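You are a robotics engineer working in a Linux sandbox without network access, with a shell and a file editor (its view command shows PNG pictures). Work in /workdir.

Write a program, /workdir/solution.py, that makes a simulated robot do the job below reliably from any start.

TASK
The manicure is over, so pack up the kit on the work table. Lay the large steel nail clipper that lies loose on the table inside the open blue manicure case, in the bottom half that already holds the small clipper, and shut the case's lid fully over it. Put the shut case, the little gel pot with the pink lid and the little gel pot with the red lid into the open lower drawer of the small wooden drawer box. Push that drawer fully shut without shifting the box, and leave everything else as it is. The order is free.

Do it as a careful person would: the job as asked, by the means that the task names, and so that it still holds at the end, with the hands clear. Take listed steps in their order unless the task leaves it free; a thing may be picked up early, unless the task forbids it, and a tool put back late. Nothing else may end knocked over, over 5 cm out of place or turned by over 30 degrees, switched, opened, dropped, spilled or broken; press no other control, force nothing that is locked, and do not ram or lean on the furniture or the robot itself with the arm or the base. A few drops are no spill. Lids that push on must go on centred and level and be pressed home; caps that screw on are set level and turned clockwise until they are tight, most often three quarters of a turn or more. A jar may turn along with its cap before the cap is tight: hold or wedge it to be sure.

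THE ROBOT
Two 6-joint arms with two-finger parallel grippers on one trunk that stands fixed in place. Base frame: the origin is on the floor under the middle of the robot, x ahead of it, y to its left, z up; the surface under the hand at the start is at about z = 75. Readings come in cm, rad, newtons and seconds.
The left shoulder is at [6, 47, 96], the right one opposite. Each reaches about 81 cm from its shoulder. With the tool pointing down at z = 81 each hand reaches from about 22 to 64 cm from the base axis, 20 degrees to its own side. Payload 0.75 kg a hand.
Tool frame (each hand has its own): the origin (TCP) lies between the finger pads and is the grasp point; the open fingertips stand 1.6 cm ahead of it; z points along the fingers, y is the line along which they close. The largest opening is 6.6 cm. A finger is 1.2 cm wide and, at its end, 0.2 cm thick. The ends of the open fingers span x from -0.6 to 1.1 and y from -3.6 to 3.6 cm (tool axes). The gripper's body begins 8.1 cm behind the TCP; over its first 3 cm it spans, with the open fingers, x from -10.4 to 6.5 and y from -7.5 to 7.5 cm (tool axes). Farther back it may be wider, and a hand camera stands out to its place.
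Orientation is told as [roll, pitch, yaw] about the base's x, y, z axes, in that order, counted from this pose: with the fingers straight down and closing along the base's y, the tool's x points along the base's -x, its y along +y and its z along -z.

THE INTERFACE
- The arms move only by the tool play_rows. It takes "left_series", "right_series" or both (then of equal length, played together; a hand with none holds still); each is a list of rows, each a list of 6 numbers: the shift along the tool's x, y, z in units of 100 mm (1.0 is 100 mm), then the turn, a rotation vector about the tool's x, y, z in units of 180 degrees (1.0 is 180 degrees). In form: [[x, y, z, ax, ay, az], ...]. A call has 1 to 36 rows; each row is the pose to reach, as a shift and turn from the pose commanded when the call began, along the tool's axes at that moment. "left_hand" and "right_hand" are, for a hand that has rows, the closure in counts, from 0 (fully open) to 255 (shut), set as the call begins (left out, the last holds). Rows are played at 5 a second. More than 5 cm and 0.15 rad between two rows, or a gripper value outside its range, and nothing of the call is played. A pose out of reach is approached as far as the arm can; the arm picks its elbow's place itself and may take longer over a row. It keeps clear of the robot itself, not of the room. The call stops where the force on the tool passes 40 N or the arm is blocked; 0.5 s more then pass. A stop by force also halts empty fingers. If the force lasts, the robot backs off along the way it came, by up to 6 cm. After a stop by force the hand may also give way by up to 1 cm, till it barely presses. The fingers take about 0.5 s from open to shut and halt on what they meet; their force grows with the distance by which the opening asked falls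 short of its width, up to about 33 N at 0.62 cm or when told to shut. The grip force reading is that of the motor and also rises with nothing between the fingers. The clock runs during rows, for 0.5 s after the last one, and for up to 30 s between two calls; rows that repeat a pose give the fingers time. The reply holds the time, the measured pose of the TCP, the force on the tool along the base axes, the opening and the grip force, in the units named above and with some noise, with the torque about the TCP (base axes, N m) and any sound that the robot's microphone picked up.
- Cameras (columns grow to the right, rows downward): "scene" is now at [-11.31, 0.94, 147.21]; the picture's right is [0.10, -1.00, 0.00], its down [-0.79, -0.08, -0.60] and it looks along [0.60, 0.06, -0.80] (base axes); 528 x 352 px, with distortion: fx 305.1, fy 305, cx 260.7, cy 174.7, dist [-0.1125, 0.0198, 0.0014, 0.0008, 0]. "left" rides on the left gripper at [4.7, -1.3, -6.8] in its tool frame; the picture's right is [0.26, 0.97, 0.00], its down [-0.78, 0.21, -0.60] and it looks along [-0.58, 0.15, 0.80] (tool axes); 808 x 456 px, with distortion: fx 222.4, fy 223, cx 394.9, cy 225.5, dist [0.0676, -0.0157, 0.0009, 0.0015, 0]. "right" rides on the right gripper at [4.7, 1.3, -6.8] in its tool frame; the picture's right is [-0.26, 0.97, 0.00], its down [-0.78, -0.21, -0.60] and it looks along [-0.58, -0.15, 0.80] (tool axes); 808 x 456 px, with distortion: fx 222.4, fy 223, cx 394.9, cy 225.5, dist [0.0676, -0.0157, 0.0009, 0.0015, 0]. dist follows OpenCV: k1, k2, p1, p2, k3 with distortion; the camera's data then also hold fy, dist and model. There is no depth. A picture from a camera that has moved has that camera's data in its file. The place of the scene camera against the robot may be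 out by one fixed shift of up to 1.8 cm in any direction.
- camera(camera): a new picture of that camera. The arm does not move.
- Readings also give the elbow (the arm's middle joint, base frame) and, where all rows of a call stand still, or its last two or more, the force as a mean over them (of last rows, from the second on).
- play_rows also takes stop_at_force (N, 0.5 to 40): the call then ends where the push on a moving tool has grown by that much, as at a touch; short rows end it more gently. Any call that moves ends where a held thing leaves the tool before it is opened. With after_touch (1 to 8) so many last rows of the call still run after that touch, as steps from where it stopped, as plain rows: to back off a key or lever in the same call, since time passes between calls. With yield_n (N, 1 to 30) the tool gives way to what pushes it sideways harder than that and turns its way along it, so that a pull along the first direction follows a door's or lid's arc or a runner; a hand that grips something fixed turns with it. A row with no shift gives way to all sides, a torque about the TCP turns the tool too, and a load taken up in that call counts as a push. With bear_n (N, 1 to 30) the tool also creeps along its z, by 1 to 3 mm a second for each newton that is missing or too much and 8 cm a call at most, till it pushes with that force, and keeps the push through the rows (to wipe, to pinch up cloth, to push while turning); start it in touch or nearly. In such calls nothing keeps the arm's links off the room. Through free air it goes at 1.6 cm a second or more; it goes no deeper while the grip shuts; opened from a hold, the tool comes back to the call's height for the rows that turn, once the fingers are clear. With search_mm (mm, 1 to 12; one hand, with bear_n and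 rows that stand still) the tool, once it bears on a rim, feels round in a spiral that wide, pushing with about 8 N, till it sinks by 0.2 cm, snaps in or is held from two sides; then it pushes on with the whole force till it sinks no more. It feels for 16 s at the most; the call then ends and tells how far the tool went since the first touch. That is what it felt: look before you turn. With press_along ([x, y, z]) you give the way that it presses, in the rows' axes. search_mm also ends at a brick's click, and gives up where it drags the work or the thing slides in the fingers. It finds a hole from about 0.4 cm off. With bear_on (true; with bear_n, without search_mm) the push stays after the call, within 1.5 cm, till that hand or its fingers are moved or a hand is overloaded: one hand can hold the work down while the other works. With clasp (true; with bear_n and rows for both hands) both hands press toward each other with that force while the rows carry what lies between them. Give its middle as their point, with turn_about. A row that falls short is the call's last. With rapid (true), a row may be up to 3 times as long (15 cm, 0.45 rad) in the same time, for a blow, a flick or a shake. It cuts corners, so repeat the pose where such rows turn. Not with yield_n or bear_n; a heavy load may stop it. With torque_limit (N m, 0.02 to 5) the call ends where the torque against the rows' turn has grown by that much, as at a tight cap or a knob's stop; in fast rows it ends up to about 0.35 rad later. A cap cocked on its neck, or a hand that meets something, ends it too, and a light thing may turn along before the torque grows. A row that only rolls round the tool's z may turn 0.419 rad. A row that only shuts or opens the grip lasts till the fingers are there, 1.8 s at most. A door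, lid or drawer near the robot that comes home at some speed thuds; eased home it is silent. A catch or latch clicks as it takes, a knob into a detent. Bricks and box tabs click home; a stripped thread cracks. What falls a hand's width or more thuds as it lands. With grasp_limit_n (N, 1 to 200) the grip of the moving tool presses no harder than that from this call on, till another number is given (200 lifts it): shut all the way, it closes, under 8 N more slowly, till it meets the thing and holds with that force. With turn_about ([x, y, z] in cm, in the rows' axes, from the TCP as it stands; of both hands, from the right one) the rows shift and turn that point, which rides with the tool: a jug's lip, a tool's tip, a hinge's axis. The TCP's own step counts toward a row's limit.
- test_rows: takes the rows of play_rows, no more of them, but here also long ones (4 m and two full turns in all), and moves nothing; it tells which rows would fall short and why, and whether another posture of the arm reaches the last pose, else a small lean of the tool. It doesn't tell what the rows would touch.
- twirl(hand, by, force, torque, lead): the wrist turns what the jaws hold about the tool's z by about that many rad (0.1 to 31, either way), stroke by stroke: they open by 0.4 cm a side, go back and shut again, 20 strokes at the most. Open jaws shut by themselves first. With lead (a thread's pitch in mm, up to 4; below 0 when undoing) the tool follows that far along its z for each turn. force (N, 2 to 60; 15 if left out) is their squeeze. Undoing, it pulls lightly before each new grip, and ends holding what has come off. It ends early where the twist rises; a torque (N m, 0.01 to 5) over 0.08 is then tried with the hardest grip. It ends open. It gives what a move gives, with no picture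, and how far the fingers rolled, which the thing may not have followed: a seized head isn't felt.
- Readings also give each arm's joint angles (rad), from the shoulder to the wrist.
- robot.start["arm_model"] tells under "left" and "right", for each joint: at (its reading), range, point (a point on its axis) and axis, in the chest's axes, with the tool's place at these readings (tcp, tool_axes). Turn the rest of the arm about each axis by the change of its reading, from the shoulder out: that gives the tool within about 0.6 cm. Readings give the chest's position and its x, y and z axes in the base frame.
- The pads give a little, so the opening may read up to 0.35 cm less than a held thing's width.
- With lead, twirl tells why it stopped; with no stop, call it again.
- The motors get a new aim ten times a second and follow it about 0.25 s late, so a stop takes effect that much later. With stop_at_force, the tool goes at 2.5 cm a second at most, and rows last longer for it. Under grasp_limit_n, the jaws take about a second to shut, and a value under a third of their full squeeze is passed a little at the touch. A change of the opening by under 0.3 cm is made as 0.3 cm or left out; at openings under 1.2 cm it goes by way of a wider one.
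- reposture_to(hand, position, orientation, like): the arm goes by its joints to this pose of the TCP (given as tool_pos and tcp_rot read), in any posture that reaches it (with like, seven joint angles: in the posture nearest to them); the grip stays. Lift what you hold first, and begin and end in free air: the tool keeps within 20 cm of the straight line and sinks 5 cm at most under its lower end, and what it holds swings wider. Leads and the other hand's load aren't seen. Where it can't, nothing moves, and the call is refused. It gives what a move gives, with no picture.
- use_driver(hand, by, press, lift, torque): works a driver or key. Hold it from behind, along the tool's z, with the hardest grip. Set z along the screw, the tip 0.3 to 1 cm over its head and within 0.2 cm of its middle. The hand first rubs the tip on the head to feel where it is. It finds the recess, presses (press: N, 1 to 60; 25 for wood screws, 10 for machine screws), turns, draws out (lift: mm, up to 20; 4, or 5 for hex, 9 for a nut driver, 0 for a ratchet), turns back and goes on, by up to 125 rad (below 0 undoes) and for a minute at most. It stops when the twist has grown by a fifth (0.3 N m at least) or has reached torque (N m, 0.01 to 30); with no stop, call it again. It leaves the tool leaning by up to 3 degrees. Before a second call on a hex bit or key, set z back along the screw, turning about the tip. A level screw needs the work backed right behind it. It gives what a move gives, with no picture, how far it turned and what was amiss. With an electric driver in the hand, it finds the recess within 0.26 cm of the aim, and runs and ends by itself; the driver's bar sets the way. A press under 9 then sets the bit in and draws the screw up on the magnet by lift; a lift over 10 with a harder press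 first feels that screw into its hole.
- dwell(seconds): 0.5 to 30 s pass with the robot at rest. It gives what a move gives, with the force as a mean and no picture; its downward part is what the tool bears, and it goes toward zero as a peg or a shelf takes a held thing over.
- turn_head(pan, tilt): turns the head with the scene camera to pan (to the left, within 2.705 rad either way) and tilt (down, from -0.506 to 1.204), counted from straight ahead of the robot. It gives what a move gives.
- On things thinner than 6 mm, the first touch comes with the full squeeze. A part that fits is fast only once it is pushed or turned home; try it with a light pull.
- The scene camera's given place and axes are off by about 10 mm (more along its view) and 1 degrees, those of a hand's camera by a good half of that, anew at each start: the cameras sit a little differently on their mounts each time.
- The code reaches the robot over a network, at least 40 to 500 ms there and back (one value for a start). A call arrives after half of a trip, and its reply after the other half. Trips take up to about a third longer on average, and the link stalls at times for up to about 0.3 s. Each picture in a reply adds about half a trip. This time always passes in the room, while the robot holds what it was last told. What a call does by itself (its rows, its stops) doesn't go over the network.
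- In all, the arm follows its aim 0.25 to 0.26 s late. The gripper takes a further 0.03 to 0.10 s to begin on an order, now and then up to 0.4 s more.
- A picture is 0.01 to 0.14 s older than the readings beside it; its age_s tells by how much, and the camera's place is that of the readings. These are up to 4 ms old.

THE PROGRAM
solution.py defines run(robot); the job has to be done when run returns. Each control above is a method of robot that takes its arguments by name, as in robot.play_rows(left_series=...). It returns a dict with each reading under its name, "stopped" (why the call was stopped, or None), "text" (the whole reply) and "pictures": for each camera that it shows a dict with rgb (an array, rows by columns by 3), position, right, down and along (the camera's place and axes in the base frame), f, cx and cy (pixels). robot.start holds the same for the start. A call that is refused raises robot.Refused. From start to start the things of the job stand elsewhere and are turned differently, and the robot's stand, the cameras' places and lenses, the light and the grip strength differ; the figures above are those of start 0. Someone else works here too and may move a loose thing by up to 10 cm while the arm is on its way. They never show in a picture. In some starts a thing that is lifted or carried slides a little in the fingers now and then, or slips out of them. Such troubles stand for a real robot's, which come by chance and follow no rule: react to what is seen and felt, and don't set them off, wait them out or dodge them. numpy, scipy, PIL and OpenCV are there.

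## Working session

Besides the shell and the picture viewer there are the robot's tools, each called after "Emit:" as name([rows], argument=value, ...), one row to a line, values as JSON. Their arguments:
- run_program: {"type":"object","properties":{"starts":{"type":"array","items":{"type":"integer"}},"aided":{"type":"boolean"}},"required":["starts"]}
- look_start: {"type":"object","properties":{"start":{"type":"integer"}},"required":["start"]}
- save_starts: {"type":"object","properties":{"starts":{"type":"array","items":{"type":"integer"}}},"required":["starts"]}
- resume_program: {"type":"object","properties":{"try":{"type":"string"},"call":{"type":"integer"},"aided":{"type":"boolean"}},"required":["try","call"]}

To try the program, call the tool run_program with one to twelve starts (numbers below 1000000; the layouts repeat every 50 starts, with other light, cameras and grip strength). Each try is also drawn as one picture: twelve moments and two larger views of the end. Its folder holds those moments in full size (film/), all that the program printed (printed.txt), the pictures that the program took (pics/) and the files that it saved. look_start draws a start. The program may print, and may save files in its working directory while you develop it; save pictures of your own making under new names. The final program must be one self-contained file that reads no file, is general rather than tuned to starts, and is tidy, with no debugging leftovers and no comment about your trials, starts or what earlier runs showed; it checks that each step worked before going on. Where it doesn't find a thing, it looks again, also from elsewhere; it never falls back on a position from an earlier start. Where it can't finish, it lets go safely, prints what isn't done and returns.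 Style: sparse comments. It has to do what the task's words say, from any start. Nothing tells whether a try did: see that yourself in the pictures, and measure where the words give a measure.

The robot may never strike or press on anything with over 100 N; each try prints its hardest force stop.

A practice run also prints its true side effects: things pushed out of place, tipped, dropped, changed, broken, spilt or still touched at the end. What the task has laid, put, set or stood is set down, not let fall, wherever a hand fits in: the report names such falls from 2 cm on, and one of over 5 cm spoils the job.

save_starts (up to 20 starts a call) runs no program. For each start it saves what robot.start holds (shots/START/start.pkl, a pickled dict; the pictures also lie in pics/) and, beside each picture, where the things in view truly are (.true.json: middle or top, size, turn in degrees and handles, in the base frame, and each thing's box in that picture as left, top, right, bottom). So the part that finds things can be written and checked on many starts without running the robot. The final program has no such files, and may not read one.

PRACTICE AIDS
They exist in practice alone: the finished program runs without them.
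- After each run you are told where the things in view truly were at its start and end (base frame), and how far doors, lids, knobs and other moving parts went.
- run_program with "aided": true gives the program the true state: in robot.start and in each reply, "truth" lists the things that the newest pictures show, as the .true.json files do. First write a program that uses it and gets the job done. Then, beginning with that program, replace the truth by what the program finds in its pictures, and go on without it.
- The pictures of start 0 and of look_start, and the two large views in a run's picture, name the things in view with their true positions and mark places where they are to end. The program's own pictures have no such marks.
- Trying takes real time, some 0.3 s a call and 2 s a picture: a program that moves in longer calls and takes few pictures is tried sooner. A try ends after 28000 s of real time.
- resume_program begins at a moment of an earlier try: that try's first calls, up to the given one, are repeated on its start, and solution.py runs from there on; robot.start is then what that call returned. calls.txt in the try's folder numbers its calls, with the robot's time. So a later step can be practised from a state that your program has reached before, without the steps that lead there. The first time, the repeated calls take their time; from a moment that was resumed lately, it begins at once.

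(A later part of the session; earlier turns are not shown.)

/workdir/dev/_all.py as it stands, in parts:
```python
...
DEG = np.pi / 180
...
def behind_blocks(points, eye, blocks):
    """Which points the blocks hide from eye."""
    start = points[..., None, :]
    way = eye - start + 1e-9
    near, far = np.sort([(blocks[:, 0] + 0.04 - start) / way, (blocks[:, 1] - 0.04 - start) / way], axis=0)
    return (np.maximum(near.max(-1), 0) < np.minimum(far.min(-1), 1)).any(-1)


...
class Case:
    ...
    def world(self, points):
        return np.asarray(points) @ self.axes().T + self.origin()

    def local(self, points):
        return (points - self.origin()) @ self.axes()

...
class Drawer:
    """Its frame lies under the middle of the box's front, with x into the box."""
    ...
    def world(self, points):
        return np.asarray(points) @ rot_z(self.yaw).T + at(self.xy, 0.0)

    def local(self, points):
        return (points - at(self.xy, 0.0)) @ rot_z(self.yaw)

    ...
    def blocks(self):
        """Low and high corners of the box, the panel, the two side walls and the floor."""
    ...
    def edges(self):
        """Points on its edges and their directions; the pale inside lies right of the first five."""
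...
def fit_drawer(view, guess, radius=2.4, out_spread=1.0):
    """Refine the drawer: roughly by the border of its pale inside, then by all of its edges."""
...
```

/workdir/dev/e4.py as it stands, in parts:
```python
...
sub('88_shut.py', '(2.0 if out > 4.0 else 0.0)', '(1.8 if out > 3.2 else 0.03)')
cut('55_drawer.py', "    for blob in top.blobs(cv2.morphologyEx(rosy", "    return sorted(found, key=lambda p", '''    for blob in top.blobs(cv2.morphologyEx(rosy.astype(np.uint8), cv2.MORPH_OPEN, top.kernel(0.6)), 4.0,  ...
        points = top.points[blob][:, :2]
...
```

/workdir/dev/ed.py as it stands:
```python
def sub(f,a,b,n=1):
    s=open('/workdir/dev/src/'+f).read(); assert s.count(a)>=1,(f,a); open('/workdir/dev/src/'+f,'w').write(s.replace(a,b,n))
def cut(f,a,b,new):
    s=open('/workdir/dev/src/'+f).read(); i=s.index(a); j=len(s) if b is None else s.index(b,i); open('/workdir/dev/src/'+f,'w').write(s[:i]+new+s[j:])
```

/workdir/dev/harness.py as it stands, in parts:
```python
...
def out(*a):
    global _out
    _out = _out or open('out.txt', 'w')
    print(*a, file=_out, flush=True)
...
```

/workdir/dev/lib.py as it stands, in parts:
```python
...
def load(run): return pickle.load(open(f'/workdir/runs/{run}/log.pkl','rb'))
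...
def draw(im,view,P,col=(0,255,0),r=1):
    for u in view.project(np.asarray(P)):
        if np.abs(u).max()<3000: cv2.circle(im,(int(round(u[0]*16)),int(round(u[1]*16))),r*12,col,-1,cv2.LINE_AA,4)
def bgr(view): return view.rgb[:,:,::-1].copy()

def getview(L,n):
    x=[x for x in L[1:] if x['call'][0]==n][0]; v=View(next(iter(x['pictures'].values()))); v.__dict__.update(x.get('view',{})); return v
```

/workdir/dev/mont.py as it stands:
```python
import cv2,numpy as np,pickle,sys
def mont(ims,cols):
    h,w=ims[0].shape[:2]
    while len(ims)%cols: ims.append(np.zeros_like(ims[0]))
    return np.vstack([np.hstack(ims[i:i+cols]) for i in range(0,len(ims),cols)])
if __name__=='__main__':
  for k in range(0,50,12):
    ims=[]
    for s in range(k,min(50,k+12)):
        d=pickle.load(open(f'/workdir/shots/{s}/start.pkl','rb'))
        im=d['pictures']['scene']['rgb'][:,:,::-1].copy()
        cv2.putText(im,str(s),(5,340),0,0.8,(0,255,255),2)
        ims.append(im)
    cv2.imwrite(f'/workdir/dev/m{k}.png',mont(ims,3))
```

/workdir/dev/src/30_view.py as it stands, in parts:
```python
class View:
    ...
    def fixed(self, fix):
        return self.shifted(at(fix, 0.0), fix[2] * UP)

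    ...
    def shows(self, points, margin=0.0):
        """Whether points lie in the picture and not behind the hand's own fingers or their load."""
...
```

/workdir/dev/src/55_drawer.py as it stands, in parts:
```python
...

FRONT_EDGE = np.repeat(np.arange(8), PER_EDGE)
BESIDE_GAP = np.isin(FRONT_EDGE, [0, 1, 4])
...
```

```bash
cd /workdir/dev; cat src/57_pot.py; cat x5.py x6.py harness.py; cat t16.py; cat rep.py
```

```text
POT_RADIUS, POT_HEIGHT, LID_DEPTH = 1.9, 2.4, 1.05
POT_BLOCKS = np.array([[[-x, -y, 0], [x, y, POT_HEIGHT]] for x, y in ((1.5, 1.5), (1.9, 0.8), (0.8, 1.9))])
POT_BLOCK = np.array([[[-1.8, -1.8, -POT_HEIGHT / 2], [1.8, 1.8, POT_HEIGHT / 2]]])
WHEEL_BLOCK = np.array([[[-POT_HEIGHT / 2, -POT_RADIUS, 0], [POT_HEIGHT / 2, POT_RADIUS, 2 * POT_RADIUS]]])


@dataclass(eq=False)
class Pot:
    """Its lid is tipped from straight up toward the direction yaw."""
    xy: np.ndarray
    floor: float = TABLE
    score: float = 0.0
    tipped: float = 0.0
    yaw: float = 0.0

    def axes(self):
        return rot_z(self.yaw) @ rot_y(self.tipped)

    def centre(self):
        return at(self.xy, self.floor + POT_HEIGHT / 2 * abs(np.cos(self.tipped)) + POT_RADIUS * np.sin(self.tipped))

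    def on_rim(self):
        return 1 < self.tipped < 2

    def solid(self):
        return Solid(at(self.xy, self.floor), self.yaw, WHEEL_BLOCK if self.on_rim() else POT_BLOCKS)

    def jaw(self):
        """How wide a hand opens for it."""
        return 6.0 if self.floor == TABLE else 4.9

    def grips(self, tilts):
        """Yaws and tilts of a hand that closes across it."""
        return grid(self.yaw + np.arange(0, 12, 6 if self.on_rim() else 1) * np.pi / 6, tilts)

    def held(self, yaw, tilt):
        """The pose of a hand whose pads lie on the lid's rim, or as high on a pot that is upside down."""
        R = pointing(yaw, tilt)
        return self.centre() + 0.75 * (heading(self.yaw) if self.on_rim() else UP) + 1.15 * R[:, 2], R

    def drawn(self, top, eye):
        """Its lid as 1 and its body as 2, as they would show in a top view."""
        image, axes = np.zeros(top.valid.shape, np.uint8), self.axes()
        circle = POT_RADIUS * np.array([heading(a) for a in np.arange(24) * np.pi / 12]) @ axes.T
        lid, joint, foot = (self.centre() + (POT_HEIGHT / 2 - depth) * axes[:, 2] for depth in (0, LID_DEPTH, POT_HEIGHT))
        parts = [(2, foot, 0.96), (1, lid, 1.0)]
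        for label, end, size in parts if (eye - joint) @ axes[:, 2] > 0 else parts[::-1]:
            rays = np.vstack([joint + size * circle, end + size * circle]) - eye
            flat = eye[:2] + rays[:, :2] * (top.points[0, 0, 2] - eye[2]) / rays[:, 2:]
            cv2.fillConvexPoly(image, cv2.convexHull(np.round(16 * (flat - top.low) / top.cell).astype(np.int32)), label, shift=4)
        return image


class PotView(TopView):
    """A top view at the height of a pot, with its pink or red parts, its black or white ones and its edges."""

    def __init__(self, view, low, high, floor):
        self.pixels = view.scale(at((low + high) / 2, floor))
        super().__init__(view, low, high, floor + POT_HEIGHT - 0.4, float(np.clip(0.6 / self.pixels, 0.08, 0.2)))
        (r, g, b), wood = np.moveaxis(self.rgb, -1, 0), view.table_colour()
        self.rosy = (hue_image(view, self.rgb) < -0.27) & (r > 1.2 * g) & (r > b) & (r > 0.33 * wood[0]) & self.valid
        self.plain = ((warmth(self.rgb) < 0.45 * warmth(wood)) | (r < 0.35 * wood[0])) & self.valid & ~self.rosy
        steps = cv2.morphologyEx(np.log(self.rgb + 12), cv2.MORPH_GRADIENT, self.kernel(0.45)).max(-1)
        self.edges = np.clip((steps - 0.06) / 0.2, 0, 1) * self.valid

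    def outline(self, mask):
        return cv2.morphologyEx(mask.astype(np.uint8), cv2.MORPH_GRADIENT, np.ones((3, 3))) > 0

    def plain_discs(self):
        """Marks the middles of sharp, plain discs, as the foot of a pot shows."""
        disc = np.pad(self.kernel(1.9 * POT_RADIUS), 2)
        filled, rimmed = (cv2.filter2D(image.astype(np.float32), -1, shape / shape.sum())
                          for image, shape in ((self.plain, disc), (self.edges, self.outline(disc))))
        return (filled > 0.7) & (rimmed > 0.6)


def fit_pot(view, xy, floor):
    """The pot near xy that best explains the picture: upright, upside down or on its rim."""
    top = PotView(view, xy - 7, xy + 7, floor)
    border = int(3 / top.cell)
    images = [np.pad((2 * mask - 1) * top.valid, border).astype(np.float32) for mask in (top.rosy, top.plain, top.edges)]

    def parts(pot):
        drawn = pot.drawn(top, view.t)
        return drawn == 1, drawn == 2, top.outline(drawn > 0)

    def matched(pot, reach):
        cells = int(reach / top.cell)
        inner = tuple(slice(border - cells, size + border + cells) for size in top.valid.shape)
        gain = sum(weight * cv2.matchTemplate(image[inner], part.astype(np.float32), cv2.TM_CCORR)
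                   for weight, image, part in zip((3, 1, 1.5), images, parts(pot)))
        return -gain.max(), replace(pot, xy=pot.xy + (np.array(cv2.minMaxLoc(gain)[3]) - cells) * top.cell)

    lies = [(0.0, 0.0), (np.pi, 0.0)] + [(np.pi / 2, yaw) for yaw in np.arange(24) * np.pi / 12]
    pot = least(matched(matched(Pot(xy, floor, 0.0, *lie), 3.0)[1], 0.6) for lie in lies)[1]
    if pot.on_rim():
        pot = least(matched(replace(pot, yaw=pot.yaw + turn * DEG), 0.6) for turn in (-8, -4, 0, 4, 8))[1]
    (lid, body, outline), spare = parts(pot), 2.0 / top.cell ** 2
    shares = [(image[part].sum() + spare) / (part.sum() + spare) for image, part in ((top.rosy, lid), (top.plain, body))]
    free = 1 - top.plain[top.around(lid | body, 0.3, 0.5)].mean()
    return replace(pot, score=np.prod(shares) * top.edges[outline].mean() * min(1.0, free / 0.7) ** 2)


def find_pots(view, low, high, floor=TABLE):
    """Gel pots with a pink or red lid, the likeliest first. Upright ones are told by the round lid alone."""
    top = PotView(view, low - 4, high + 4, floor)
    specks, lids = (cv2.morphologyEx(top.rosy.astype(np.uint8), cv2.MORPH_OPEN, top.kernel(size)) for size in (0.25, 0.6))
    seeds = top.blobs(specks, 0.4, 36.0) + top.blobs(top.plain_discs(), 0.0, 5.0)
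    fits = [fit_pot(view, top.points[blob][:, :2].mean(0), floor) for blob in seeds]
    pots = sorted((pot for pot in fits if pot.tipped and pot.score > 0.35), key=lambda p: -p.score)
    for blob in top.blobs(lids, 4.0, 36.0):
        points = top.points[blob][:, :2]
        along = points @ np.linalg.eigh(np.cov(points.T))[1][:, 1]
        middle = (along.min() + along.max()) / 2
        whole = top.valid[top.around(blob, 0.0, 0.3)].mean()
        for lid in (points[along < middle], points[along >= middle]) if np.ptp(along) > 3.3 * POT_RADIUS else (points,):
            radii = 2 * np.sqrt(np.linalg.eigvalsh(np.cov(lid.T)))
            fault = ((radii - [POT_RADIUS, POT_RADIUS + 0.2]) ** 2).sum() / (0.3 + 0.8 / top.pixels) ** 2 + ((1 - whole) / 0.15) ** 2
            pots.append(Pot(lid.mean(0), floor, np.exp(-fault / 4)))
    pots = [pot for i, pot in enumerate(pots) if all(np.linalg.norm(pot.xy - other.xy) > 2.5 for other in pots[:i])]
    return sorted(pots, key=lambda p: -p.score * (0.5 if p.tipped else 1.0))
def _skip_kit(self):
    d = self.room.drawer
    self.room.case = Case(d.world(CASE_SPOT)[:2], d.yaw, 0.0, 0.0, FLOOR)
    return True
Kit.advance = _skip_kit
Stowage.advance_case = lambda self: True
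_prep = Job.prepare
def _prep2(self):
    for arm in self.arms:
        arm.grip(MAX_OPENING)
    return _prep(self)
Job.prepare = _prep2
_si = Stowage.__init__
def _si2(self, *a):
    _si(self, *a); self.pot_fell = True
Stowage.__init__ = _si2
import random as _random
_dropped = {}
_KINDS = ('clipper', 'case', 'pot')
_play = Arm.play
def _play2(self, tcps, opening=None):
    if self.load is not None and opening is None and len(tcps) >= 5:
        kind = 'clipper' if self.load.width < 2 else 'pot' if self.load.width < 4.5 else 'case'
        key = kind + self.side
        if kind in _KINDS and _dropped.get(key, 0) < (2 if kind == 'pot' else 1) and _random.random() < len(tcps) / 28:
            _dropped[key] = _dropped.get(key, 0) + 1
            k = _random.randrange(1, len(tcps) - 2)
            _play(self, tcps[:k]); out('>> DROP-' + kind, k, len(tcps))
            load, self.load = self.load, None
            _play(self, tcps[k:k + 3], MAX_OPENING if kind == 'case' else load.width + 0.8)
            _play(self, [self.command] * 4, 0.0)
            self.load = load
            raise Stopped('test drop')
    return _play(self, tcps, opening)
Arm.play = _play2


import pickle as _pickle, time as _time, traceback as _tb
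np.set_printoptions(suppress=True, linewidth=200, precision=2)
_out = None
def out(*a):
    global _out
    _out = _out or open('out.txt', 'w')
    print(*a, file=_out, flush=True)
def truth(x): return {k['name']: k for k in x['truth']}
def _f(x):
    if isinstance(x, Case): return f'Case({x.xy} yaw {x.yaw/DEG:.1f} lid {x.lid/DEG:.0f} fl {x.floor:.1f} s {x.score:.2f})'
    if isinstance(x, Drawer): return f'Drawer({x.xy} yaw {x.yaw/DEG:.1f} out {x.out:.2f} s {x.score:.2f})'
    if isinstance(x, Clipper): return f'Clipper({x.xy} yaw {x.yaw/DEG:.0f} s {x.score:.2f})'
    if isinstance(x, Pot): return f'Pot({x.xy} tip {x.tipped/DEG:.0f} yaw {x.yaw/DEG:.0f} s {x.score:.2f})'
    if isinstance(x, Arm): return x.side[0].upper() + str(x.error * [57.3, 57.3, 1])
    if isinstance(x, (tuple, list)): return '(' + ', '.join(_f(y) for y in x[:4]) + ')'
    if isinstance(x, np.ndarray) and x.shape == (3, 3): return 'R' + str(np.round(Rotation.from_matrix(x @ DOWN).as_euler('xyz') / DEG, 1))
    if isinstance(x, (float, np.floating)): return f'{x:.2f}'
    if isinstance(x, (np.ndarray, str, bool, int, type(None))): return str(x)
    return '.'
def _trace(owner, name, before=False):
    f = getattr(owner, name) if owner else globals()[name]
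    def g(*a, **k):
        if before: out('>>', name, *map(_f, a))
        try: r = f(*a, **k)
        except Trouble as e: out('!!', name, repr(e)); raise
        if not before: out('  =', name, *[_f(x) for x in a if isinstance(x, Arm)], _f(r))
        return r
    setattr(owner, name, g) if owner else globals().__setitem__(name, g)
for _o, _n in [(Search, 'sight_case'), (Search, 'sight_clipper'), (Search, 'sight_pot'), (Search, 'pots_inside'), (None, 'clipper_in_case'), (None, 'fit_shut_case'), (None, 'fit_drawer'), (None, 'fit_front'), (Closer, 'push'), (None, 'table_edge'), (None, 'find_mount'), (Arm, 'touch_down'), (Stowage, 'refresh_grip'), (Stowage, 'plan_righting')]: _trace(_o, _n)
for _o, _n in [(Kit, 'drag'), (Kit, 'lay_clipper'), (Kit, 'shut_lid'), (Kit, 'press_lid'), (Stowage, 'hand_over'), (Stowage, 'take_case'), (Stowage, 'set_case'), (Stowage, 'advance_pots'), (Stowage, 'lower'), (Stowage, 'right_pot'), (Job, 'let_go')]: _trace(_o, _n, True)
_WATCH = ('manicure case', 'blue manicure case lid', 'large nail clipper', 'pink gel pot', 'red gel pot', 'drawer box lower drawer', 'drawer box')
class _Rec:
    def __init__(s, r): s.r = r; s.start = r.start; s.Refused = r.Refused; s.log = [r.start]; s.n = 0; s.T = {}; s.state = r.start; s.up(r.start)
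    def up(s, x):
        if 'truth' not in x: return
        for n, t in truth(x).items():
            g = lambda t: [t.get(k) for k in ('centre', 'yaw', 'tilt', 'now') if k in t]
            if n in _WATCH and g(t) != g(s.T.get(n, {})): out('      T', n[-14:], *g(t))
            s.T[n] = t
    def __getattr__(s, name):
        def call(**k):
            x = getattr(s.r, name)(**k); s.n += 1
            y = {a: b for a, b in x.items() if a != 'text'}; y['call'] = (s.n, name); y['state'] = {a: b for a, b in s.state.items() if a not in ('pictures', 'truth', 'text', 'arm_model')}
            if 'clock' in x: s.state = x
            s.log.append(y)
            if name == 'camera': out(s.n, 'camera', k['camera'])
            elif name != 'test_rows':
                h = 'left' if 'left_series' in k or k.get('hand') == 'left' else 'right'
                extra = [l for l in x['text'].split('\n') if not l.startswith(('left_', 'right_', 'chest', 'head pan', 'clock', 'left joints', 'right joints', 'stops so far'))]
                out(s.n, name[:4], h[0], len(k.get(h + '_series', [])), x['clock'], x[h + '_tool_pos'], np.round(np.degrees(x[h + '_tcp_rot'])).astype(int), 'F', np.round(x[h + '_wrist_force']).astype(int), 'op', x[h + '_opening'], *extra)
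            s.up(x)
            return x
        return call
_look = Arm.look
def _look2(s):
    v = _look(s); d = {k: x for k, x in v.__dict__.items() if k not in ('rgb', 'smooth')}; s.robot.log[-1]['view'] = d; return v
Arm.look = _look2
_run = run
def run(robot):
    r = _Rec(robot)
    try: _run(r)
    except Exception: out(_tb.format_exc()); print(_tb.format_exc()[-600:])
    finally: _pickle.dump(r.log, open('log.pkl', 'wb'))
from lib import *
from lay import things
import time,sys
from multiprocessing import Pool
MISS={46:(23,-20),8:(42,-30),4:(36,-35),44:(67,-54),40:(44,-44),35:(47,-26),24:(49,-39),15:(40,-38)}
def one(s):
    T=things(s); j=Job(Fake(shot(s))); r=j.room; d=T['inside of the drawer box lower drawer']['top']; t=time.time()
    r.drawer=Drawer(np.array([d[0]+7.2,d[1]])); r.edge=max(d[0]-25,22)
    c=r.case=Case(np.array(T['manicure case']['centre'][:2]),T['manicure case']['yaw']*DEG)
    k=T.get('large nail clipper'); k=r.clipper=Clipper(np.array(k['centre'][:2]),k['yaw']*DEG) if k else Clipper(np.array([40.,-35]))
    r.pots=[Pot(np.array(d[:2])+o) for o in ([-17.8,20],[-7.8,22])]
    o=f'{s:2d} look {r.overlook(j.right,c.xy,c.yaw)[0]:.1f} {r.overlook(j.right,k.xy)[0]:.1f} awk {j.kit.awkwardness(c,k):.1f}'
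    g=j.kit.better_place(c,k)
    if g: f,lean,R=j.kit.plan_drag(c,g); o+=f' drag {(g.xy-c.xy).round().astype(int)} f{f:.1f} l{lean/DEG:.0f} t{tilt_of(R)/DEG:.0f} awk {j.kit.awkwardness(g,k):.1f}'; c=g
    r.clipper=None; c=r.case=replace(c,lid=0.,rock=0.); G=j.stowage.stowing_grips()
    f=j.stowage.best_grip(j.left,c,G,r.solids(without=(c,)))[0]; o+=f' | stow {least(G)[0]:.1f} direct {min(f,9):.1f}'
    if f>least(G)[0]+1.5: f,g,sp=j.stowage.plan_handover(c,G); o+=f' over {f:.1f} {sp.xy.astype(int)} {sp.yaw/DEG:.0f} t{tilt_of(g[1])/DEG:.0f}'
    r.case=j.stowage.case_spot(0)
    for p in list(r.pots):
        f,tl,y0,pl,y1=j.stowage.plan_pot(p); o+=f' | {r.overlook(j.left,p.xy)[0]:.1f} pot {f:.1f} t{tl/DEG:.0f} {y0/DEG:.0f}>{y1/DEG:.0f}'; r.pots.remove(p); r.stowed_pots.append(j.stowage.pot_spot(pl))
    return o+f' {time.time()-t:.0f}s'
if __name__=='__main__':
    print('\n'.join(Pool(4).map(one,[int(a) for a in sys.argv[1:]] or range(50))))
"""Condensed report of runs."""
import sys,glob,re,pickle,numpy as np
for pat in sys.argv[1:]:
  for d in sorted(glob.glob(f'/workdir/runs/{pat}*')):
    try: T=open(d+'/out.txt').read().split('\n')
    except FileNotFoundError: print(d,'no log'); continue
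    ev=[]; n=0; low=[]
    for l in T:
        m=re.match(r'(\d+) ',l)
        if m:
            n=int(m.group(1)); x=re.search(r' op [\d.]+ (.+)',l)
            if x and x.group(1)!='heard: click': ev.append(f'[{n}:{x.group(1)[:70]}]')
        if l.startswith('>>'): w=l.split()[1]; ev.append({'lay_clipper':'clip','shut_lid':'lid','press_lid':'press','hand_over':'hand','right_pot':'RIGHT','take_case':'take','set_case':'set','advance_pots':'pot','lower':'','let_go':'letgo'}.get(w,w)+(f'@{n}' if w!='lower' else ''))
        if l.startswith('!!'): ev.append('!!'+l[l.index('(')+2:-2])
        if 'Traceback' in l: ev.append('CRASH')
        m=re.search(r'= fit_front Drawer.* out (\S+) s (\S+)\)',l)
        if m: ev.append(f'front {m.group(1)}/{m.group(2)}')
        m=re.search(r'= (sight_\w+) \S.*\] (None|.* s ([\d.]+)\))$',l)
        if m and (m.group(2)=='None' or float(m.group(3))<.6): low.append(f'{m.group(1)[6:]}@{n}:{m.group(3)}')
        m=re.search(r'= fit_drawer \(Drawer.* s ([\d.]+)\)',l)
        if m and float(m.group(1))<.55: low.append(f'drawer@{n}:{m.group(1)}')
    print(d.split('/')[-1],' '.join(e for e in ev if e)); 
    if low: print('    low:',*low)
    P=open(d+'/printed.txt').read().strip()
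    if P: print('    printed:',P[-500:].replace('\n',' | '))
    tr=[l for l in T if l.startswith('      T')]
    if tr:
        last={}; first={}
        for l in tr:
            k=l[8:l.index('[')].strip(); v=[float(x) for x in re.findall(r'-?[\d.]+',l[l.index('['):])]; last[k]=v; first.setdefault(k,v)
        D=last['x lower drawer']; F=first['x lower drawer']; o=np.array([D[0]+7.5-14+D[3]+(14-D[3])*1,D[1]])
        o=np.array([D[0]+7.5,D[1]])
        print('    end: out',D[3],'box shift',round(D[0]+D[3]-F[0]-F[3],1),round(D[1]-F[1],1),*[f'{k.split()[0]} {np.round(np.array(last[k][:2])-o,1)} z{last[k][2]} t{last[k][4]:.0f}' for k in ('manicure case','pink gel pot','red gel pot') if k in last],'lid',last['icure case lid'][3],'clip-case',np.round(np.array(last.get('e nail clipper',[0,0,0])[2:]),1))
```

```bash
cd /workdir/dev; ls ../runs | tail -8; grep -n -E "fit_drawer|camera|T x lower|!!|>>" ../runs/026*/out.txt | cut -c1-170 | head -70; cat lib.py; cat ed.py
```

```text
022_start28
023_start0
023_start1
023_start2
023_start48
024_start2
025_start1
026_start1
5:      T x lower drawer [44.5, 15.0, 77.8] 14.0
10:5 camera left
13:7 camera right
15:8 camera scene
17:9 camera scene
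18:  = fit_drawer (Drawer([50.79 15.05] yaw -1.1 out 14.10 s 0.66), [-0.    0.01 -0.58])
20:11 camera left
21:  = fit_drawer (Drawer([51.05 15.14] yaw 3.7 out 13.97 s 0.68), [0.04 0.02 0.53])
23:>> advance_pots .
25:14 camera left
26:  = fit_drawer (Drawer([50.93 15.17] yaw 3.8 out 13.96 s 0.74), [ 0.    0.   -0.07])
29:16 camera left
30:  = fit_drawer (Drawer([51.23 15.41] yaw 3.8 out 14.19 s 0.57), [ 0.   -0.02  0.06])
33:18 camera left
34:  = fit_drawer (Drawer([51.61 15.07] yaw 4.1 out 14.86 s 0.53), [-0.   -0.01 -0.05])
37:>> right_pot . Pot([44.91 23.68] tip 180 yaw 0 s 0.49)
41:21 camera left
47:      T x lower drawer [45.4, 15.0, 77.8] 13.04
52:      T x lower drawer [45.6, 15.0, 77.6] 12.83
56:      T x lower drawer [45.6, 15.0, 77.6] 12.79
59:      T x lower drawer [45.6, 15.0, 77.6] 12.77
64:      T x lower drawer [45.7, 15.0, 77.8] 12.77
65:!! right_pot Stopped('the left arm was stopped: stopped in row 1 (left hand): the force on the tool passed its limit at 40 N (the readings are from after the stop); th
66:!! advance_pots Stopped('the left arm was stopped: stopped in row 1 (left hand): the force on the tool passed its limit at 40 N (the readings are from after the stop);
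67:>> let_go .
71:>> advance_pots .
73:31 camera left
74:  = fit_drawer (Drawer([53.69 15.29] yaw 3.8 out 15.13 s 0.53), [-0.    0.01  0.02])
77:33 camera left
78:  = fit_drawer (Drawer([53.43 15.37] yaw 3.7 out 15.12 s 0.48), [-0.   -0.    0.03])
81:35 camera left
82:  = fit_drawer (Drawer([52.68 14.96] yaw 3.4 out 14.85 s 0.38), [-0.    0.01  0.03])
85:37 camera left
88:39 camera left
99:46 camera left
100:  = fit_drawer (Drawer([54.24 15.5 ] yaw 4.8 out 15.12 s 0.53), [-0.    0.01 -0.02])
101:>> lower . L[1.39 1.52 0.29] ([43.77 18.54 77.42], R[   0.  -10. -150.]) 7.00
120:>> advance_pots .
122:57 camera left
123:  = fit_drawer (Drawer([53.37 15.29] yaw 3.8 out 15.10 s 0.55), [ 0.01 -0.01  0.16])
126:59 camera left
127:  = fit_drawer (Drawer([53.59 15.42] yaw 3.7 out 15.10 s 0.70), [ 0.01  0.01 -0.15])
131:62 camera left
132:  = fit_drawer (Drawer([51.11 14.97] yaw 3.3 out 15.28 s 0.45), [-0.   -0.01  0.15])
137:65 camera left
147:71 camera left
149:  = fit_drawer (Drawer([49.67 15.34] yaw 4.2 out 15.28 s 0.42), [-0.   -0.   -0.04])
150:>> lower . L[2.36 1.72 0.45] ([41.09 18.38 77.42], R[  0.  10. 180.]) 7.00
158:      T x lower drawer [45.4, 15.0, 77.6] 12.96
161:      T x lower drawer [45.4, 15.0, 77.6] 12.97
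165:!! lower Trouble('the load does not get down to its place')
166:!! advance_pots Trouble('the load does not get down to its place')
167:>> let_go .
173:      T x lower drawer [45.3, 15.0, 77.8] 13.1
189:>> advance_pots .
191:86 camera left
192:  = fit_drawer (Drawer([51.33 15.25] yaw 3.7 out 15.28 s 0.50), [-0.    0.   -0.16])
195:88 camera left
196:  = fit_drawer (Drawer([53.3 15.5] yaw 3.9 out 15.36 s 0.51), [-0.   -0.   -0.02])
199:90 camera left
200:  = fit_drawer (Drawer([52.93 15.08] yaw 3.5 out 15.46 s 0.43), [-0.    0.01  0.08])
203:92 camera scene
205:94 camera left
207:96 camera left
209:98 camera left
211:100 camera left
213:102 camera left
215:104 camera scene
216:!! advance_pots Lost("a gel pot is not to be found within the left hand's reach")
217:>> let_go .
import glob,pickle,sys,os
_src='\n\n'.join(open(f).read() for f in sorted(glob.glob('/workdir/dev/src/*.py')))
open('/workdir/dev/_all.py','w').write(_src)
sys.path.insert(0,'/workdir/dev')
from _all import *
from mont import mont
np.set_printoptions(suppress=True,linewidth=200,precision=2)
def load(run): return pickle.load(open(f'/workdir/runs/{run}/log.pkl','rb'))
def truth(x): return {k['name']:k for k in x['truth']}
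class Fake:
    def __init__(s,st): s.start=st
def shot(s): return pickle.load(open(f'/workdir/shots/{s}/start.pkl','rb'))
def draw(im,view,P,col=(0,255,0),r=1):
    for u in view.project(np.asarray(P)):
        if np.abs(u).max()<3000: cv2.circle(im,(int(round(u[0]*16)),int(round(u[1]*16))),r*12,col,-1,cv2.LINE_AA,4)
def bgr(view): return view.rgb[:,:,::-1].copy()

def getview(L,n):
    x=[x for x in L[1:] if x['call'][0]==n][0]; v=View(next(iter(x['pictures'].values()))); v.__dict__.update(x.get('view',{})); return v
def sub(f,a,b,n=1):
    s=open('/workdir/dev/src/'+f).read(); assert s.count(a)>=1,(f,a); open('/workdir/dev/src/'+f,'w').write(s.replace(a,b,n))
def cut(f,a,b,new):
    s=open('/workdir/dev/src/'+f).read(); i=s.index(a); j=len(s) if b is None else s.index(b,i); open('/workdir/dev/src/'+f,'w').write(s[:i]+new+s[j:])
```

```bash
cd /workdir/dev; cat > t43.py <<'E'
from lib import *
run=sys.argv[1]; L=load(run); ims=[]
for n,g in eval(sys.argv[2]):
    v=getview(L,n); d,fix=fit_drawer(v,Drawer(np.array(g[:2]),g[2]*DEG,g[3]),4.0,1.0); print(n,d,fix)
    s=v.fixed(fix); im=bgr(v); P=d.edges()[0]; P=P[~behind_blocks(P,d.local(s.t),d.blocks())]; P=d.world(P); draw(im,s,P[s.shows(P,0.0)]); ims.append(im)
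cv2.imwrite('a.png',np.vstack([np.hstack(ims[i:i+2]) for i in range(0,len(ims),2)]))
E
python3 t43.py 026_start1 "[(14,(51,15.1,3.7,14)),(18,(51.2,15.4,3.8,14.2)),(31,(51.6,15.07,4.1,14.86)),(33,(51.6,15.07,4.1,14.86))]"; cat src/30_view.py
```

```text
14 Drawer(xy=array([50.93, 15.16]), yaw=np.float64(0.06649211240991318), out=np.float64(13.956443333521399), score=np.float64(0.7566292955984477)) [ 0.    0.   -0.08]
18 Drawer(xy=array([51.61, 15.07]), yaw=np.float64(0.07128325947408816), out=np.float64(14.8636333146117), score=np.float64(0.5303429497612847)) [-0.   -0.01 -0.05]
31 Drawer(xy=array([53.69, 15.29]), yaw=np.float64(0.06686444539096363), out=np.float64(15.129957787035053), score=np.float64(0.5257145069263599)) [-0.    0.01  0.02]
33 Drawer(xy=array([53.09, 15.33]), yaw=np.float64(0.06532835528042671), out=np.float64(14.771495904603276), score=np.float64(0.49165590017433936)) [-0.   -0.    0.04]
class View:
    """A picture with its camera."""

    def __init__(self, picture):
        self.rgb = np.asarray(picture["rgb"])
        self.t = np.array(picture["position"], float)
        u, _, v = np.linalg.svd(np.column_stack([picture["right"], picture["down"], picture["along"]]))
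        self.R = u @ v
        self.f = np.array([picture["f"], picture.get("fy", picture["f"])])
        self.c = np.array([picture["cx"], picture["cy"]])
        self.dist = np.array(picture.get("dist", np.zeros(5)))
        self.tcp, self.tool, self.opening, self.load = self.t, None, None, None
        self.spread = np.array([0.015, 0.015, 0.8])
        self.smooth = cv2.GaussianBlur(self.rgb.astype(np.float32), (0, 0), 0.7)

    def shifted(self, turn, shift):
        view, Q = copy.copy(self), rot_vec(turn)
        view.R, view.t, view.tcp = Q @ self.R, self.tcp + Q @ (self.t - self.tcp) + shift, self.tcp + shift
        view.tool = None if self.tool is None else Q @ self.tool
        return view

    def fixed(self, fix):
        return self.shifted(at(fix, 0.0), fix[2] * UP)

    def lens(self, x, y):
        k1, k2, p1, p2 = self.dist[:4]
        r = np.minimum(x * x + y * y, 4.2)
        return 1 + k1 * r + k2 * r * r, 2 * p1 * x * y + p2 * (r + 2 * x * x), p1 * (r + 2 * y * y) + 2 * p2 * x * y

    def project(self, points):
        X = (points - self.t) @ self.R
        z = np.maximum(X[..., 2], 0.05)
        x, y = X[..., 0] / z, X[..., 1] / z
        k, dx, dy = self.lens(x, y)
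        return np.stack([x * k + dx, y * k + dy], -1) * self.f + self.c

    def rays(self, uv):
        m = (np.asarray(uv, float) - self.c) / self.f
        x, y = m[..., 0], m[..., 1]
        for _ in range(10):
            k, dx, dy = self.lens(x, y)
            x, y = (m[..., 0] - dx) / k, (m[..., 1] - dy) / k
        return np.stack([x, y, np.ones_like(x)], -1) @ self.R.T

    def on_level(self, uv, z):
        rays = self.rays(uv)
        return self.t + rays * ((z - self.t[2]) / np.minimum(rays[..., 2], -1e-3))[..., None]

    def scale(self, points):
        """Pixels to a centimetre at these points."""
        return self.f[0] / np.maximum((points - self.t) @ self.R[:, 2], 1.0)

    def tip_pose(self):
        return self.tcp + self.tool @ TIP, self.tool

    def shows(self, points, margin=0.0):
        """Whether points lie in the picture and not behind the hand's own fingers or their load."""
        uv = self.project(points)
        inside = (uv > 2).all(-1) & (uv < np.array(self.rgb.shape[1::-1]) - 3).all(-1) & ((points - self.t) @ self.R[:, 2] > 1)
        if self.tool is None:
            return inside
        eye, X = (self.t - self.tcp) @ self.tool, (points - self.tcp) @ self.tool
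        for z in np.arange(1.6, -4.5, -0.4):
            back = 1.6 - z
            cut = eye + (X - eye) * ((z - eye[2]) / np.maximum(X[..., 2] - eye[2], 1e-3))[..., None]
            across = np.abs(cut[..., 1]) - self.opening / 2
            inside &= ~((X[..., 2] > z) & (across > -0.08 - margin) & (across < 0.3 + 0.5 * back + margin)
                        & (cut[..., 0] > -0.1 - 0.36 * back - margin) & (cut[..., 0] < 1.05 + 0.2 * back + margin))
        if self.load is not None:
            place, axes, blocks = self.load
            inside &= ~behind_blocks((X - place) @ axes, (eye - place) @ axes, blocks)
        return inside

    def normals(self, points, tangents):
        uv = self.project(points)
        along = unit(self.project(points + 0.05 * tangents) - uv)
        return uv, np.column_stack([along[:, 1], -along[:, 0]])

    def table_colour(self):
        pixels = self.smooth[::4, ::4].reshape(-1, 3)
        r, g, b = pixels.T
        wood = (r > 1.2 * g) & (g > 1.15 * b) & (r > 45)
        return np.median(pixels[wood], axis=0) if wood.sum() > 200 else np.array([140.0, 80.0, 45.0])


def sample(image, uv):
    return map_coordinates(image, [uv[..., 1], uv[..., 0]], order=1, mode="nearest")


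def peak(offsets, response):
    i = np.clip(response.argmax(1), 1, len(offsets) - 2)
    a, b, c = (response[np.arange(len(i)), i + k] for k in (-1, 0, 1))
    return offsets[i] + np.clip((a - c) / np.minimum(2 * (a - 2 * b + c), -1e-9), -1, 1) * (offsets[1] - offsets[0]), b


def profile(image, uv, normals, offsets):
    return sample(image, uv[:, None] + offsets[..., None] * normals[:, None])


def find_steps(image, uv, normals, reach, rising=True):
    """Offset and size of the steepest step of the image along each normal."""
    offsets = np.arange(-reach, reach + 0.01, 0.5)
    rise = profile(image, uv, normals, offsets + 1) - profile(image, uv, normals, offsets - 1)
    return peak(offsets, rise if rising else np.abs(rise))


def find_ridges(image, uv, normals, widths, reach):
    """Offset and height of the best bright line of the given width along each normal."""
    offsets = np.linspace(-reach, reach, 33)
    taps = ((-1, -0.5), (-0.3, 1 / 3), (0, 1 / 3), (0.3, 1 / 3), (1, -0.5))
    return peak(offsets, sum(k * profile(image, uv, normals, offsets + o * widths[:, None]) for o, k in taps))


def align(pixels, x, start, spread, uv, normals, offset, weight, noise):
    """Fit x so that pixels(x) lie on the edges found. Also gives how many points agree."""
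    found, weight, count = uv + offset[:, None] * normals, np.clip(weight, 0, 1), len(uv)

    def misfit(x):
        return np.r_[((pixels(x) - found) * normals).sum(1) * weight / noise, (x - start) / spread]

    def loss(z):
        rho = np.array([z, np.ones_like(z), np.zeros_like(z)])
        rho[:, :count] = np.log1p(z[:count]), 1 / (1 + z[:count]), -1 / (1 + z[:count]) ** 2
        return rho

    result = least_squares(misfit, x, x_scale=2 * spread, max_nfev=12, loss=loss)
    return result.x, (weight * (np.abs(result.fun[:count]) < 1.8)).sum()


def polyline(corners, spacing, trim=0.0):
    points, tangents = [], []
    for a, b in zip(corners, corners[1:]):
        length = np.linalg.norm(b - a)
        for s in np.linspace(trim, length - trim, max(2, int(length / spacing))):
            points.append(a + unit(b - a) * s)
            tangents.append(unit(b - a))
    return np.array(points), np.array(tangents)


def nominal_mount(sign):
    along, right = unit(np.array([-0.5772, -0.1535 * sign, 0.802])), np.array([-0.2565 * sign, 0.9665, 0.0])
    right = unit(right - along * (along @ right))
    return np.array([4.73, 1.26 * sign, -6.76]), np.column_stack([right, np.cross(along, right), along])


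def find_mount(pictures, sign):
    """Where the hand camera sits in the tool frame, from the outline of the open fingers."""
    view = View(pictures[0])
    view.t, view.R = nominal_mount(sign)
    view.tcp = view.t
    red = np.max([np.asarray(p["rgb"])[..., 0] for p in pictures], axis=0).astype(np.float32)
    image = np.minimum(cv2.GaussianBlur(red, (0, 0), 0.8), 0.8 * view.table_colour()[0])
    image /= image.max()
    outlines = [polyline(FINGER_OUTLINE * [1, 1, 1], 0.2, 0.12), polyline((FINGER_OUTLINE * [1, -1, 1])[::-1], 0.2, 0.12)]
    points, tangents = (np.vstack(part) for part in zip(*outlines))
    tangents = -tangents
    shifts = np.mgrid[-1.5:1.51:0.125, -1.2:1.21:0.12, -1.8:1.81:0.2].reshape(3, -1).T
    normals, uv = view.normals(points, tangents)[1], view.project(points - shifts[:, None])
    contrast = np.clip(sample(image, uv + 3 * normals) - sample(image, uv - 3 * normals), -0.35, 0.35).mean(1)
    x = np.r_[shifts[contrast.argmax()], 0, 0, 0]
    for reach in (5, 3, 3):
        uv, normals = view.shifted(x[3:], x[:3]).normals(points, tangents)
        offset, size = find_steps(image, uv, normals, reach)
        found, weight = uv + offset[:, None] * normals, np.clip(size / 0.15, 0, 1)

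        def misfit(x):
            gap = ((view.shifted(x[3:], x[:3]).project(points) - found) * normals).sum(1)
            return np.r_[gap * weight / 0.5, x[:3] / 0.5, x[3:] / 0.008]

        x = least_squares(misfit, x, loss="soft_l1").x
    best = view.shifted(x[3:], x[:3])
    return (best.t, best.R), np.mean((np.abs(offset) < 1) & (weight > 0.5))
```

View /workdir/dev/a.png

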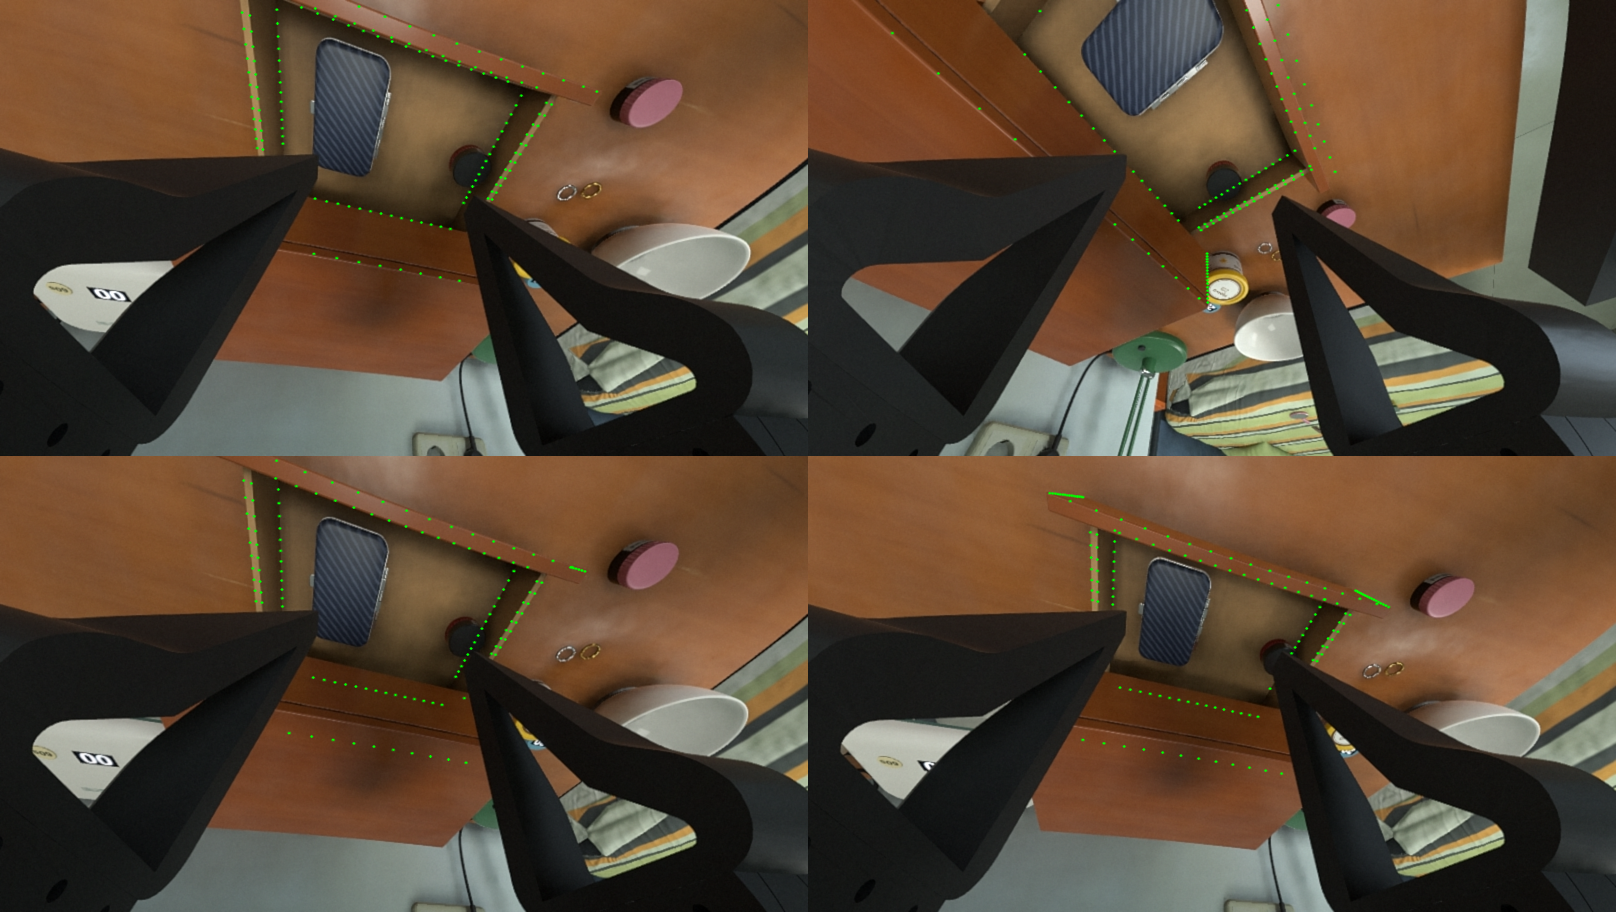

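```bash
cd /workdir/dev; cat > t44.py <<'E'
from lib import *
import re,time
from multiprocessing import Pool
def views(run):
    T=open(f'/workdir/runs/{run}/out.txt').read().split('\n'); n=None; now=None; prev=None; o=[]
    for l in T:
        m=re.match(r'(\d+) camera (\w+)',l)
        if m: n,cam=int(m.group(1)),m.group(2)
        m=re.search(r'T x lower drawer \[(.*?)\] (\S+)',l)
        if m: now=float(m.group(2))
        m=re.search(r'= fit_drawer \(Drawer\(\[(.*?)\] yaw (\S+) out (\S+) s ([\d.]+)',l)
        if m:
            g=[*map(float,m.group(1).split()),float(m.group(2)),float(m.group(3))]
            if cam=='left' and prev: o.append((n,prev,g,float(m.group(4)),now))
            if float(m.group(4))>.45 or cam=='scene': prev=g
    return o
def one(run):
    L=load(run); r=[]
    for n,prev,g,s,now in views(run):
        v=getview(L,n)
        if v.load is not None: continue
        row=[]
        for do in (0,1.5,-1.0):
            t=time.time(); d,fix=fit_drawer(v,Drawer(np.array(prev[:2]),prev[2]*DEG,now+do),4.0,1.0); row+=[d.out-now,d.score,*(d.xy-g[:2])]
        r.append((run,n,s,g[3]-now,*row,time.time()-t))
    return r
if __name__=='__main__':
    runs=[d.split('/')[-1] for p in sys.argv[1:] for d in sorted(glob.glob(f'/workdir/runs/{p}*'))]
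    R=[x for r in Pool(2).map(one,runs) for x in r]; A=np.array([x[2:] for x in R])
    print(len(R),'logged out err rms',A[:,1].std().round(2),'time',A[:,-1].mean().round(2))
    for k in range(3):
        e,s=A[:,2+4*k],A[:,3+4*k]; ok=s>.45
        print(k,'accepted',ok.sum(),'mean score',s.mean().round(3),'out err mean/rms',e[ok].mean().round(2),e[ok].std().round(2),'>.5:',(abs(e[ok])>.5).sum(),'>1:',(abs(e[ok])>1).sum())
    for x in R:
        if abs(x[4])>.5 or x[5]<.45: print(x[0],x[1],np.array(x[2:-1]))
E
python3 t44.py 020 021 023 026
```

```text
135 logged out err rms 0.58 time 0.06
0 accepted 135 mean score 0.704 out err mean/rms 0.08 0.19 >.5: 8 >1: 0
1 accepted 130 mean score 0.62 out err mean/rms 1.31 0.55 >.5: 108 >1: 100
2 accepted 135 mean score 0.698 out err mean/rms -0.41 0.52 >.5: 61 >1: 26
023_start0 118 [ 0.41 -0.11 -0.96  0.48 -0.   -0.01  1.49  0.47  2.6  -1.6  -0.86  0.45  0.27 -1.69]
023_start0 120 [ 0.5  -0.62 -0.65  0.49 -0.01 -0.04  2.52  0.59  3.37  0.75 -0.74  0.51 -0.11 -0.1 ]
023_start1 178 [ 0.44  0.59  0.57  0.46  0.03 -0.05  0.88  0.54  0.43  0.38 -0.76  0.71  0.4   0.42]
023_start2 9 [ 0.7   0.8   0.8   0.7   0.01 -0.    1.77  0.69  1.59 -0.2  -0.68  0.71  0.08 -0.06]
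023_start2 168 [ 0.69  0.65  0.63  0.69  0.01  0.01  1.72  0.68  0.01  0.   -0.67  0.77 -0.84  0.08]
023_start48 186 [ 0.7   0.54  0.54  0.7  -0.    0.    0.55  0.7  -0.01  0.   -0.56  0.61 -1.03 -0.07]
023_start48 212 [ 0.71  0.58  0.58  0.71  0.   -0.    1.64  0.66  0.02  0.   -0.03  0.8  -0.16  0.03]
026_start1 18 [ 0.53  0.86  0.86  0.53  0.   -0.    0.89  0.54 -0.01  0.02 -0.77  0.71 -0.08  0.11]
```

```bash
cd /workdir/dev; python3 - <<'E'
from ed import *
sub('55_drawer.py','''FRONT_EDGE = np.repeat''','''def refit_drawer(view, known, radius):
    """The same for a drawer that may have slid since it was last seen."""
    fits = [fit_drawer(view, replace(known, out=known.out + slid), radius, 0.5) for slid in (0.0, 0.7, 1.4, -0.7, -1.4, -2.1, -2.8)]
    return max(fits, key=lambda fit: fit[0].score - 0.03 * abs(fit[0].out - known.out))


FRONT_EDGE = np.repeat''')
s=open('t44.py').read().replace("fit_drawer(v,Drawer(np.array(prev[:2]),prev[2]*DEG,now+do),4.0,1.0)","refit_drawer(v,Drawer(np.array(prev[:2]),prev[2]*DEG,now+do),4.0)"); open('t44.py','w').write(s)
E
python3 t44.py 020 021 023 026
```

```text
135 logged out err rms 0.58 time 0.4
0 accepted 135 mean score 0.72 out err mean/rms -0.04 0.4 >.5: 10 >1: 6
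1 accepted 135 mean score 0.718 out err mean/rms 0.23 0.5 >.5: 21 >1: 16
2 accepted 135 mean score 0.718 out err mean/rms -0.4 0.63 >.5: 49 >1: 35
021_start36 83 [ 0.69  0.09 -0.7   0.72 -0.79  0.07  1.5   0.69  1.4  -0.1  -1.7   0.72 -1.79  0.14]
021_start37 82 [ 0.72  0.19 -1.4   0.73 -1.61 -0.   -1.3   0.73 -1.5  -0.01 -1.    0.72 -1.2  -0.01]
021_start38 106 [ 0.67  0.2  -1.28  0.72 -1.47  0.05  0.11  0.69 -0.12  0.02 -1.31  0.72 -1.52  0.08]
023_start0 120 [ 0.5  -0.62 -1.3   0.65 -0.5   0.52  1.65  0.59  2.53  0.67 -1.46  0.7  -0.6   0.53]
023_start2 9 [ 0.7   0.8  -0.53  0.71 -0.69  0.08 -0.02  0.78 -0.1  -0.04 -0.01  0.77 -0.1  -0.04]
023_start2 168 [ 0.69  0.65 -0.55  0.72 -0.09  0.03 -0.69  0.75 -0.86  0.08 -0.01  0.78 -0.12  0.02]
023_start2 204 [ 0.62  0.   -0.84  0.72  0.02  0.06 -0.    0.62 -0.   -0.   -0.88  0.7   0.03  0.02]
023_start48 102 [ 0.62 -0.03 -2.8   0.72 -2.91 -0.38  0.1   0.62  0.14 -0.01 -1.    0.62 -0.96 -0.07]
023_start48 119 [ 0.63 -0.05 -2.1   0.7  -2.21 -0.41  1.5   0.62  1.54  0.07 -1.    0.63 -0.94 -0.08]
026_start1 62 [ 0.45  2.51 -1.07  0.61  0.11 -0.12  0.04  0.63 -0.06  0.03 -0.2   0.62  0.14 -0.02]
```

```bash
cd /workdir/dev; python3 - <<'E'
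from ed import *
cut('55_drawer.py','def refit_drawer','FRONT_EDGE = np.repeat','''def refit_drawer(view, known, radius):
    """The same for a drawer seen before. Only a poor fit makes it ask whether the drawer has slid."""
    fit = fit_drawer(view, known, radius, 0.15)
    if fit[0].score > 0.6:
        return fit
    others = [fit_drawer(view, replace(known, out=known.out + slid), radius, 0.5) for slid in (0.7, 1.4, -0.7, -1.4, -2.1, -2.8)]
    other = max(others, key=lambda option: option[0].score - 0.03 * abs(option[0].out - known.out))
    return other if other[0].score > fit[0].score + 0.12 else fit


''')
E
python3 t44.py 020 021 023 026; python3 - <<'E'
import glob,pickle,json
print(sorted({t.get('now') for f in glob.glob('/workdir/shots/*/pics/*scene*.true.json') for t in (lambda j: j if isinstance(j,list) else j.get('things',j.get('truth')))(json.load(open(f))) if t['name']=='drawer box lower drawer'}))
E
```

```text
135 logged out err rms 0.58 time 0.12
0 accepted 135 mean score 0.711 out err mean/rms 0.02 0.12 >.5: 1 >1: 1
1 accepted 134 mean score 0.663 out err mean/rms 0.93 0.69 >.5: 81 >1: 80
2 accepted 134 mean score 0.669 out err mean/rms -0.96 0.27 >.5: 128 >1: 62
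023_start0 120 [ 0.5  -0.62 -1.3   0.65 -0.5   0.52  1.5   0.59  2.34  0.69 -1.46  0.7  -0.6   0.53]
[14.0]
```

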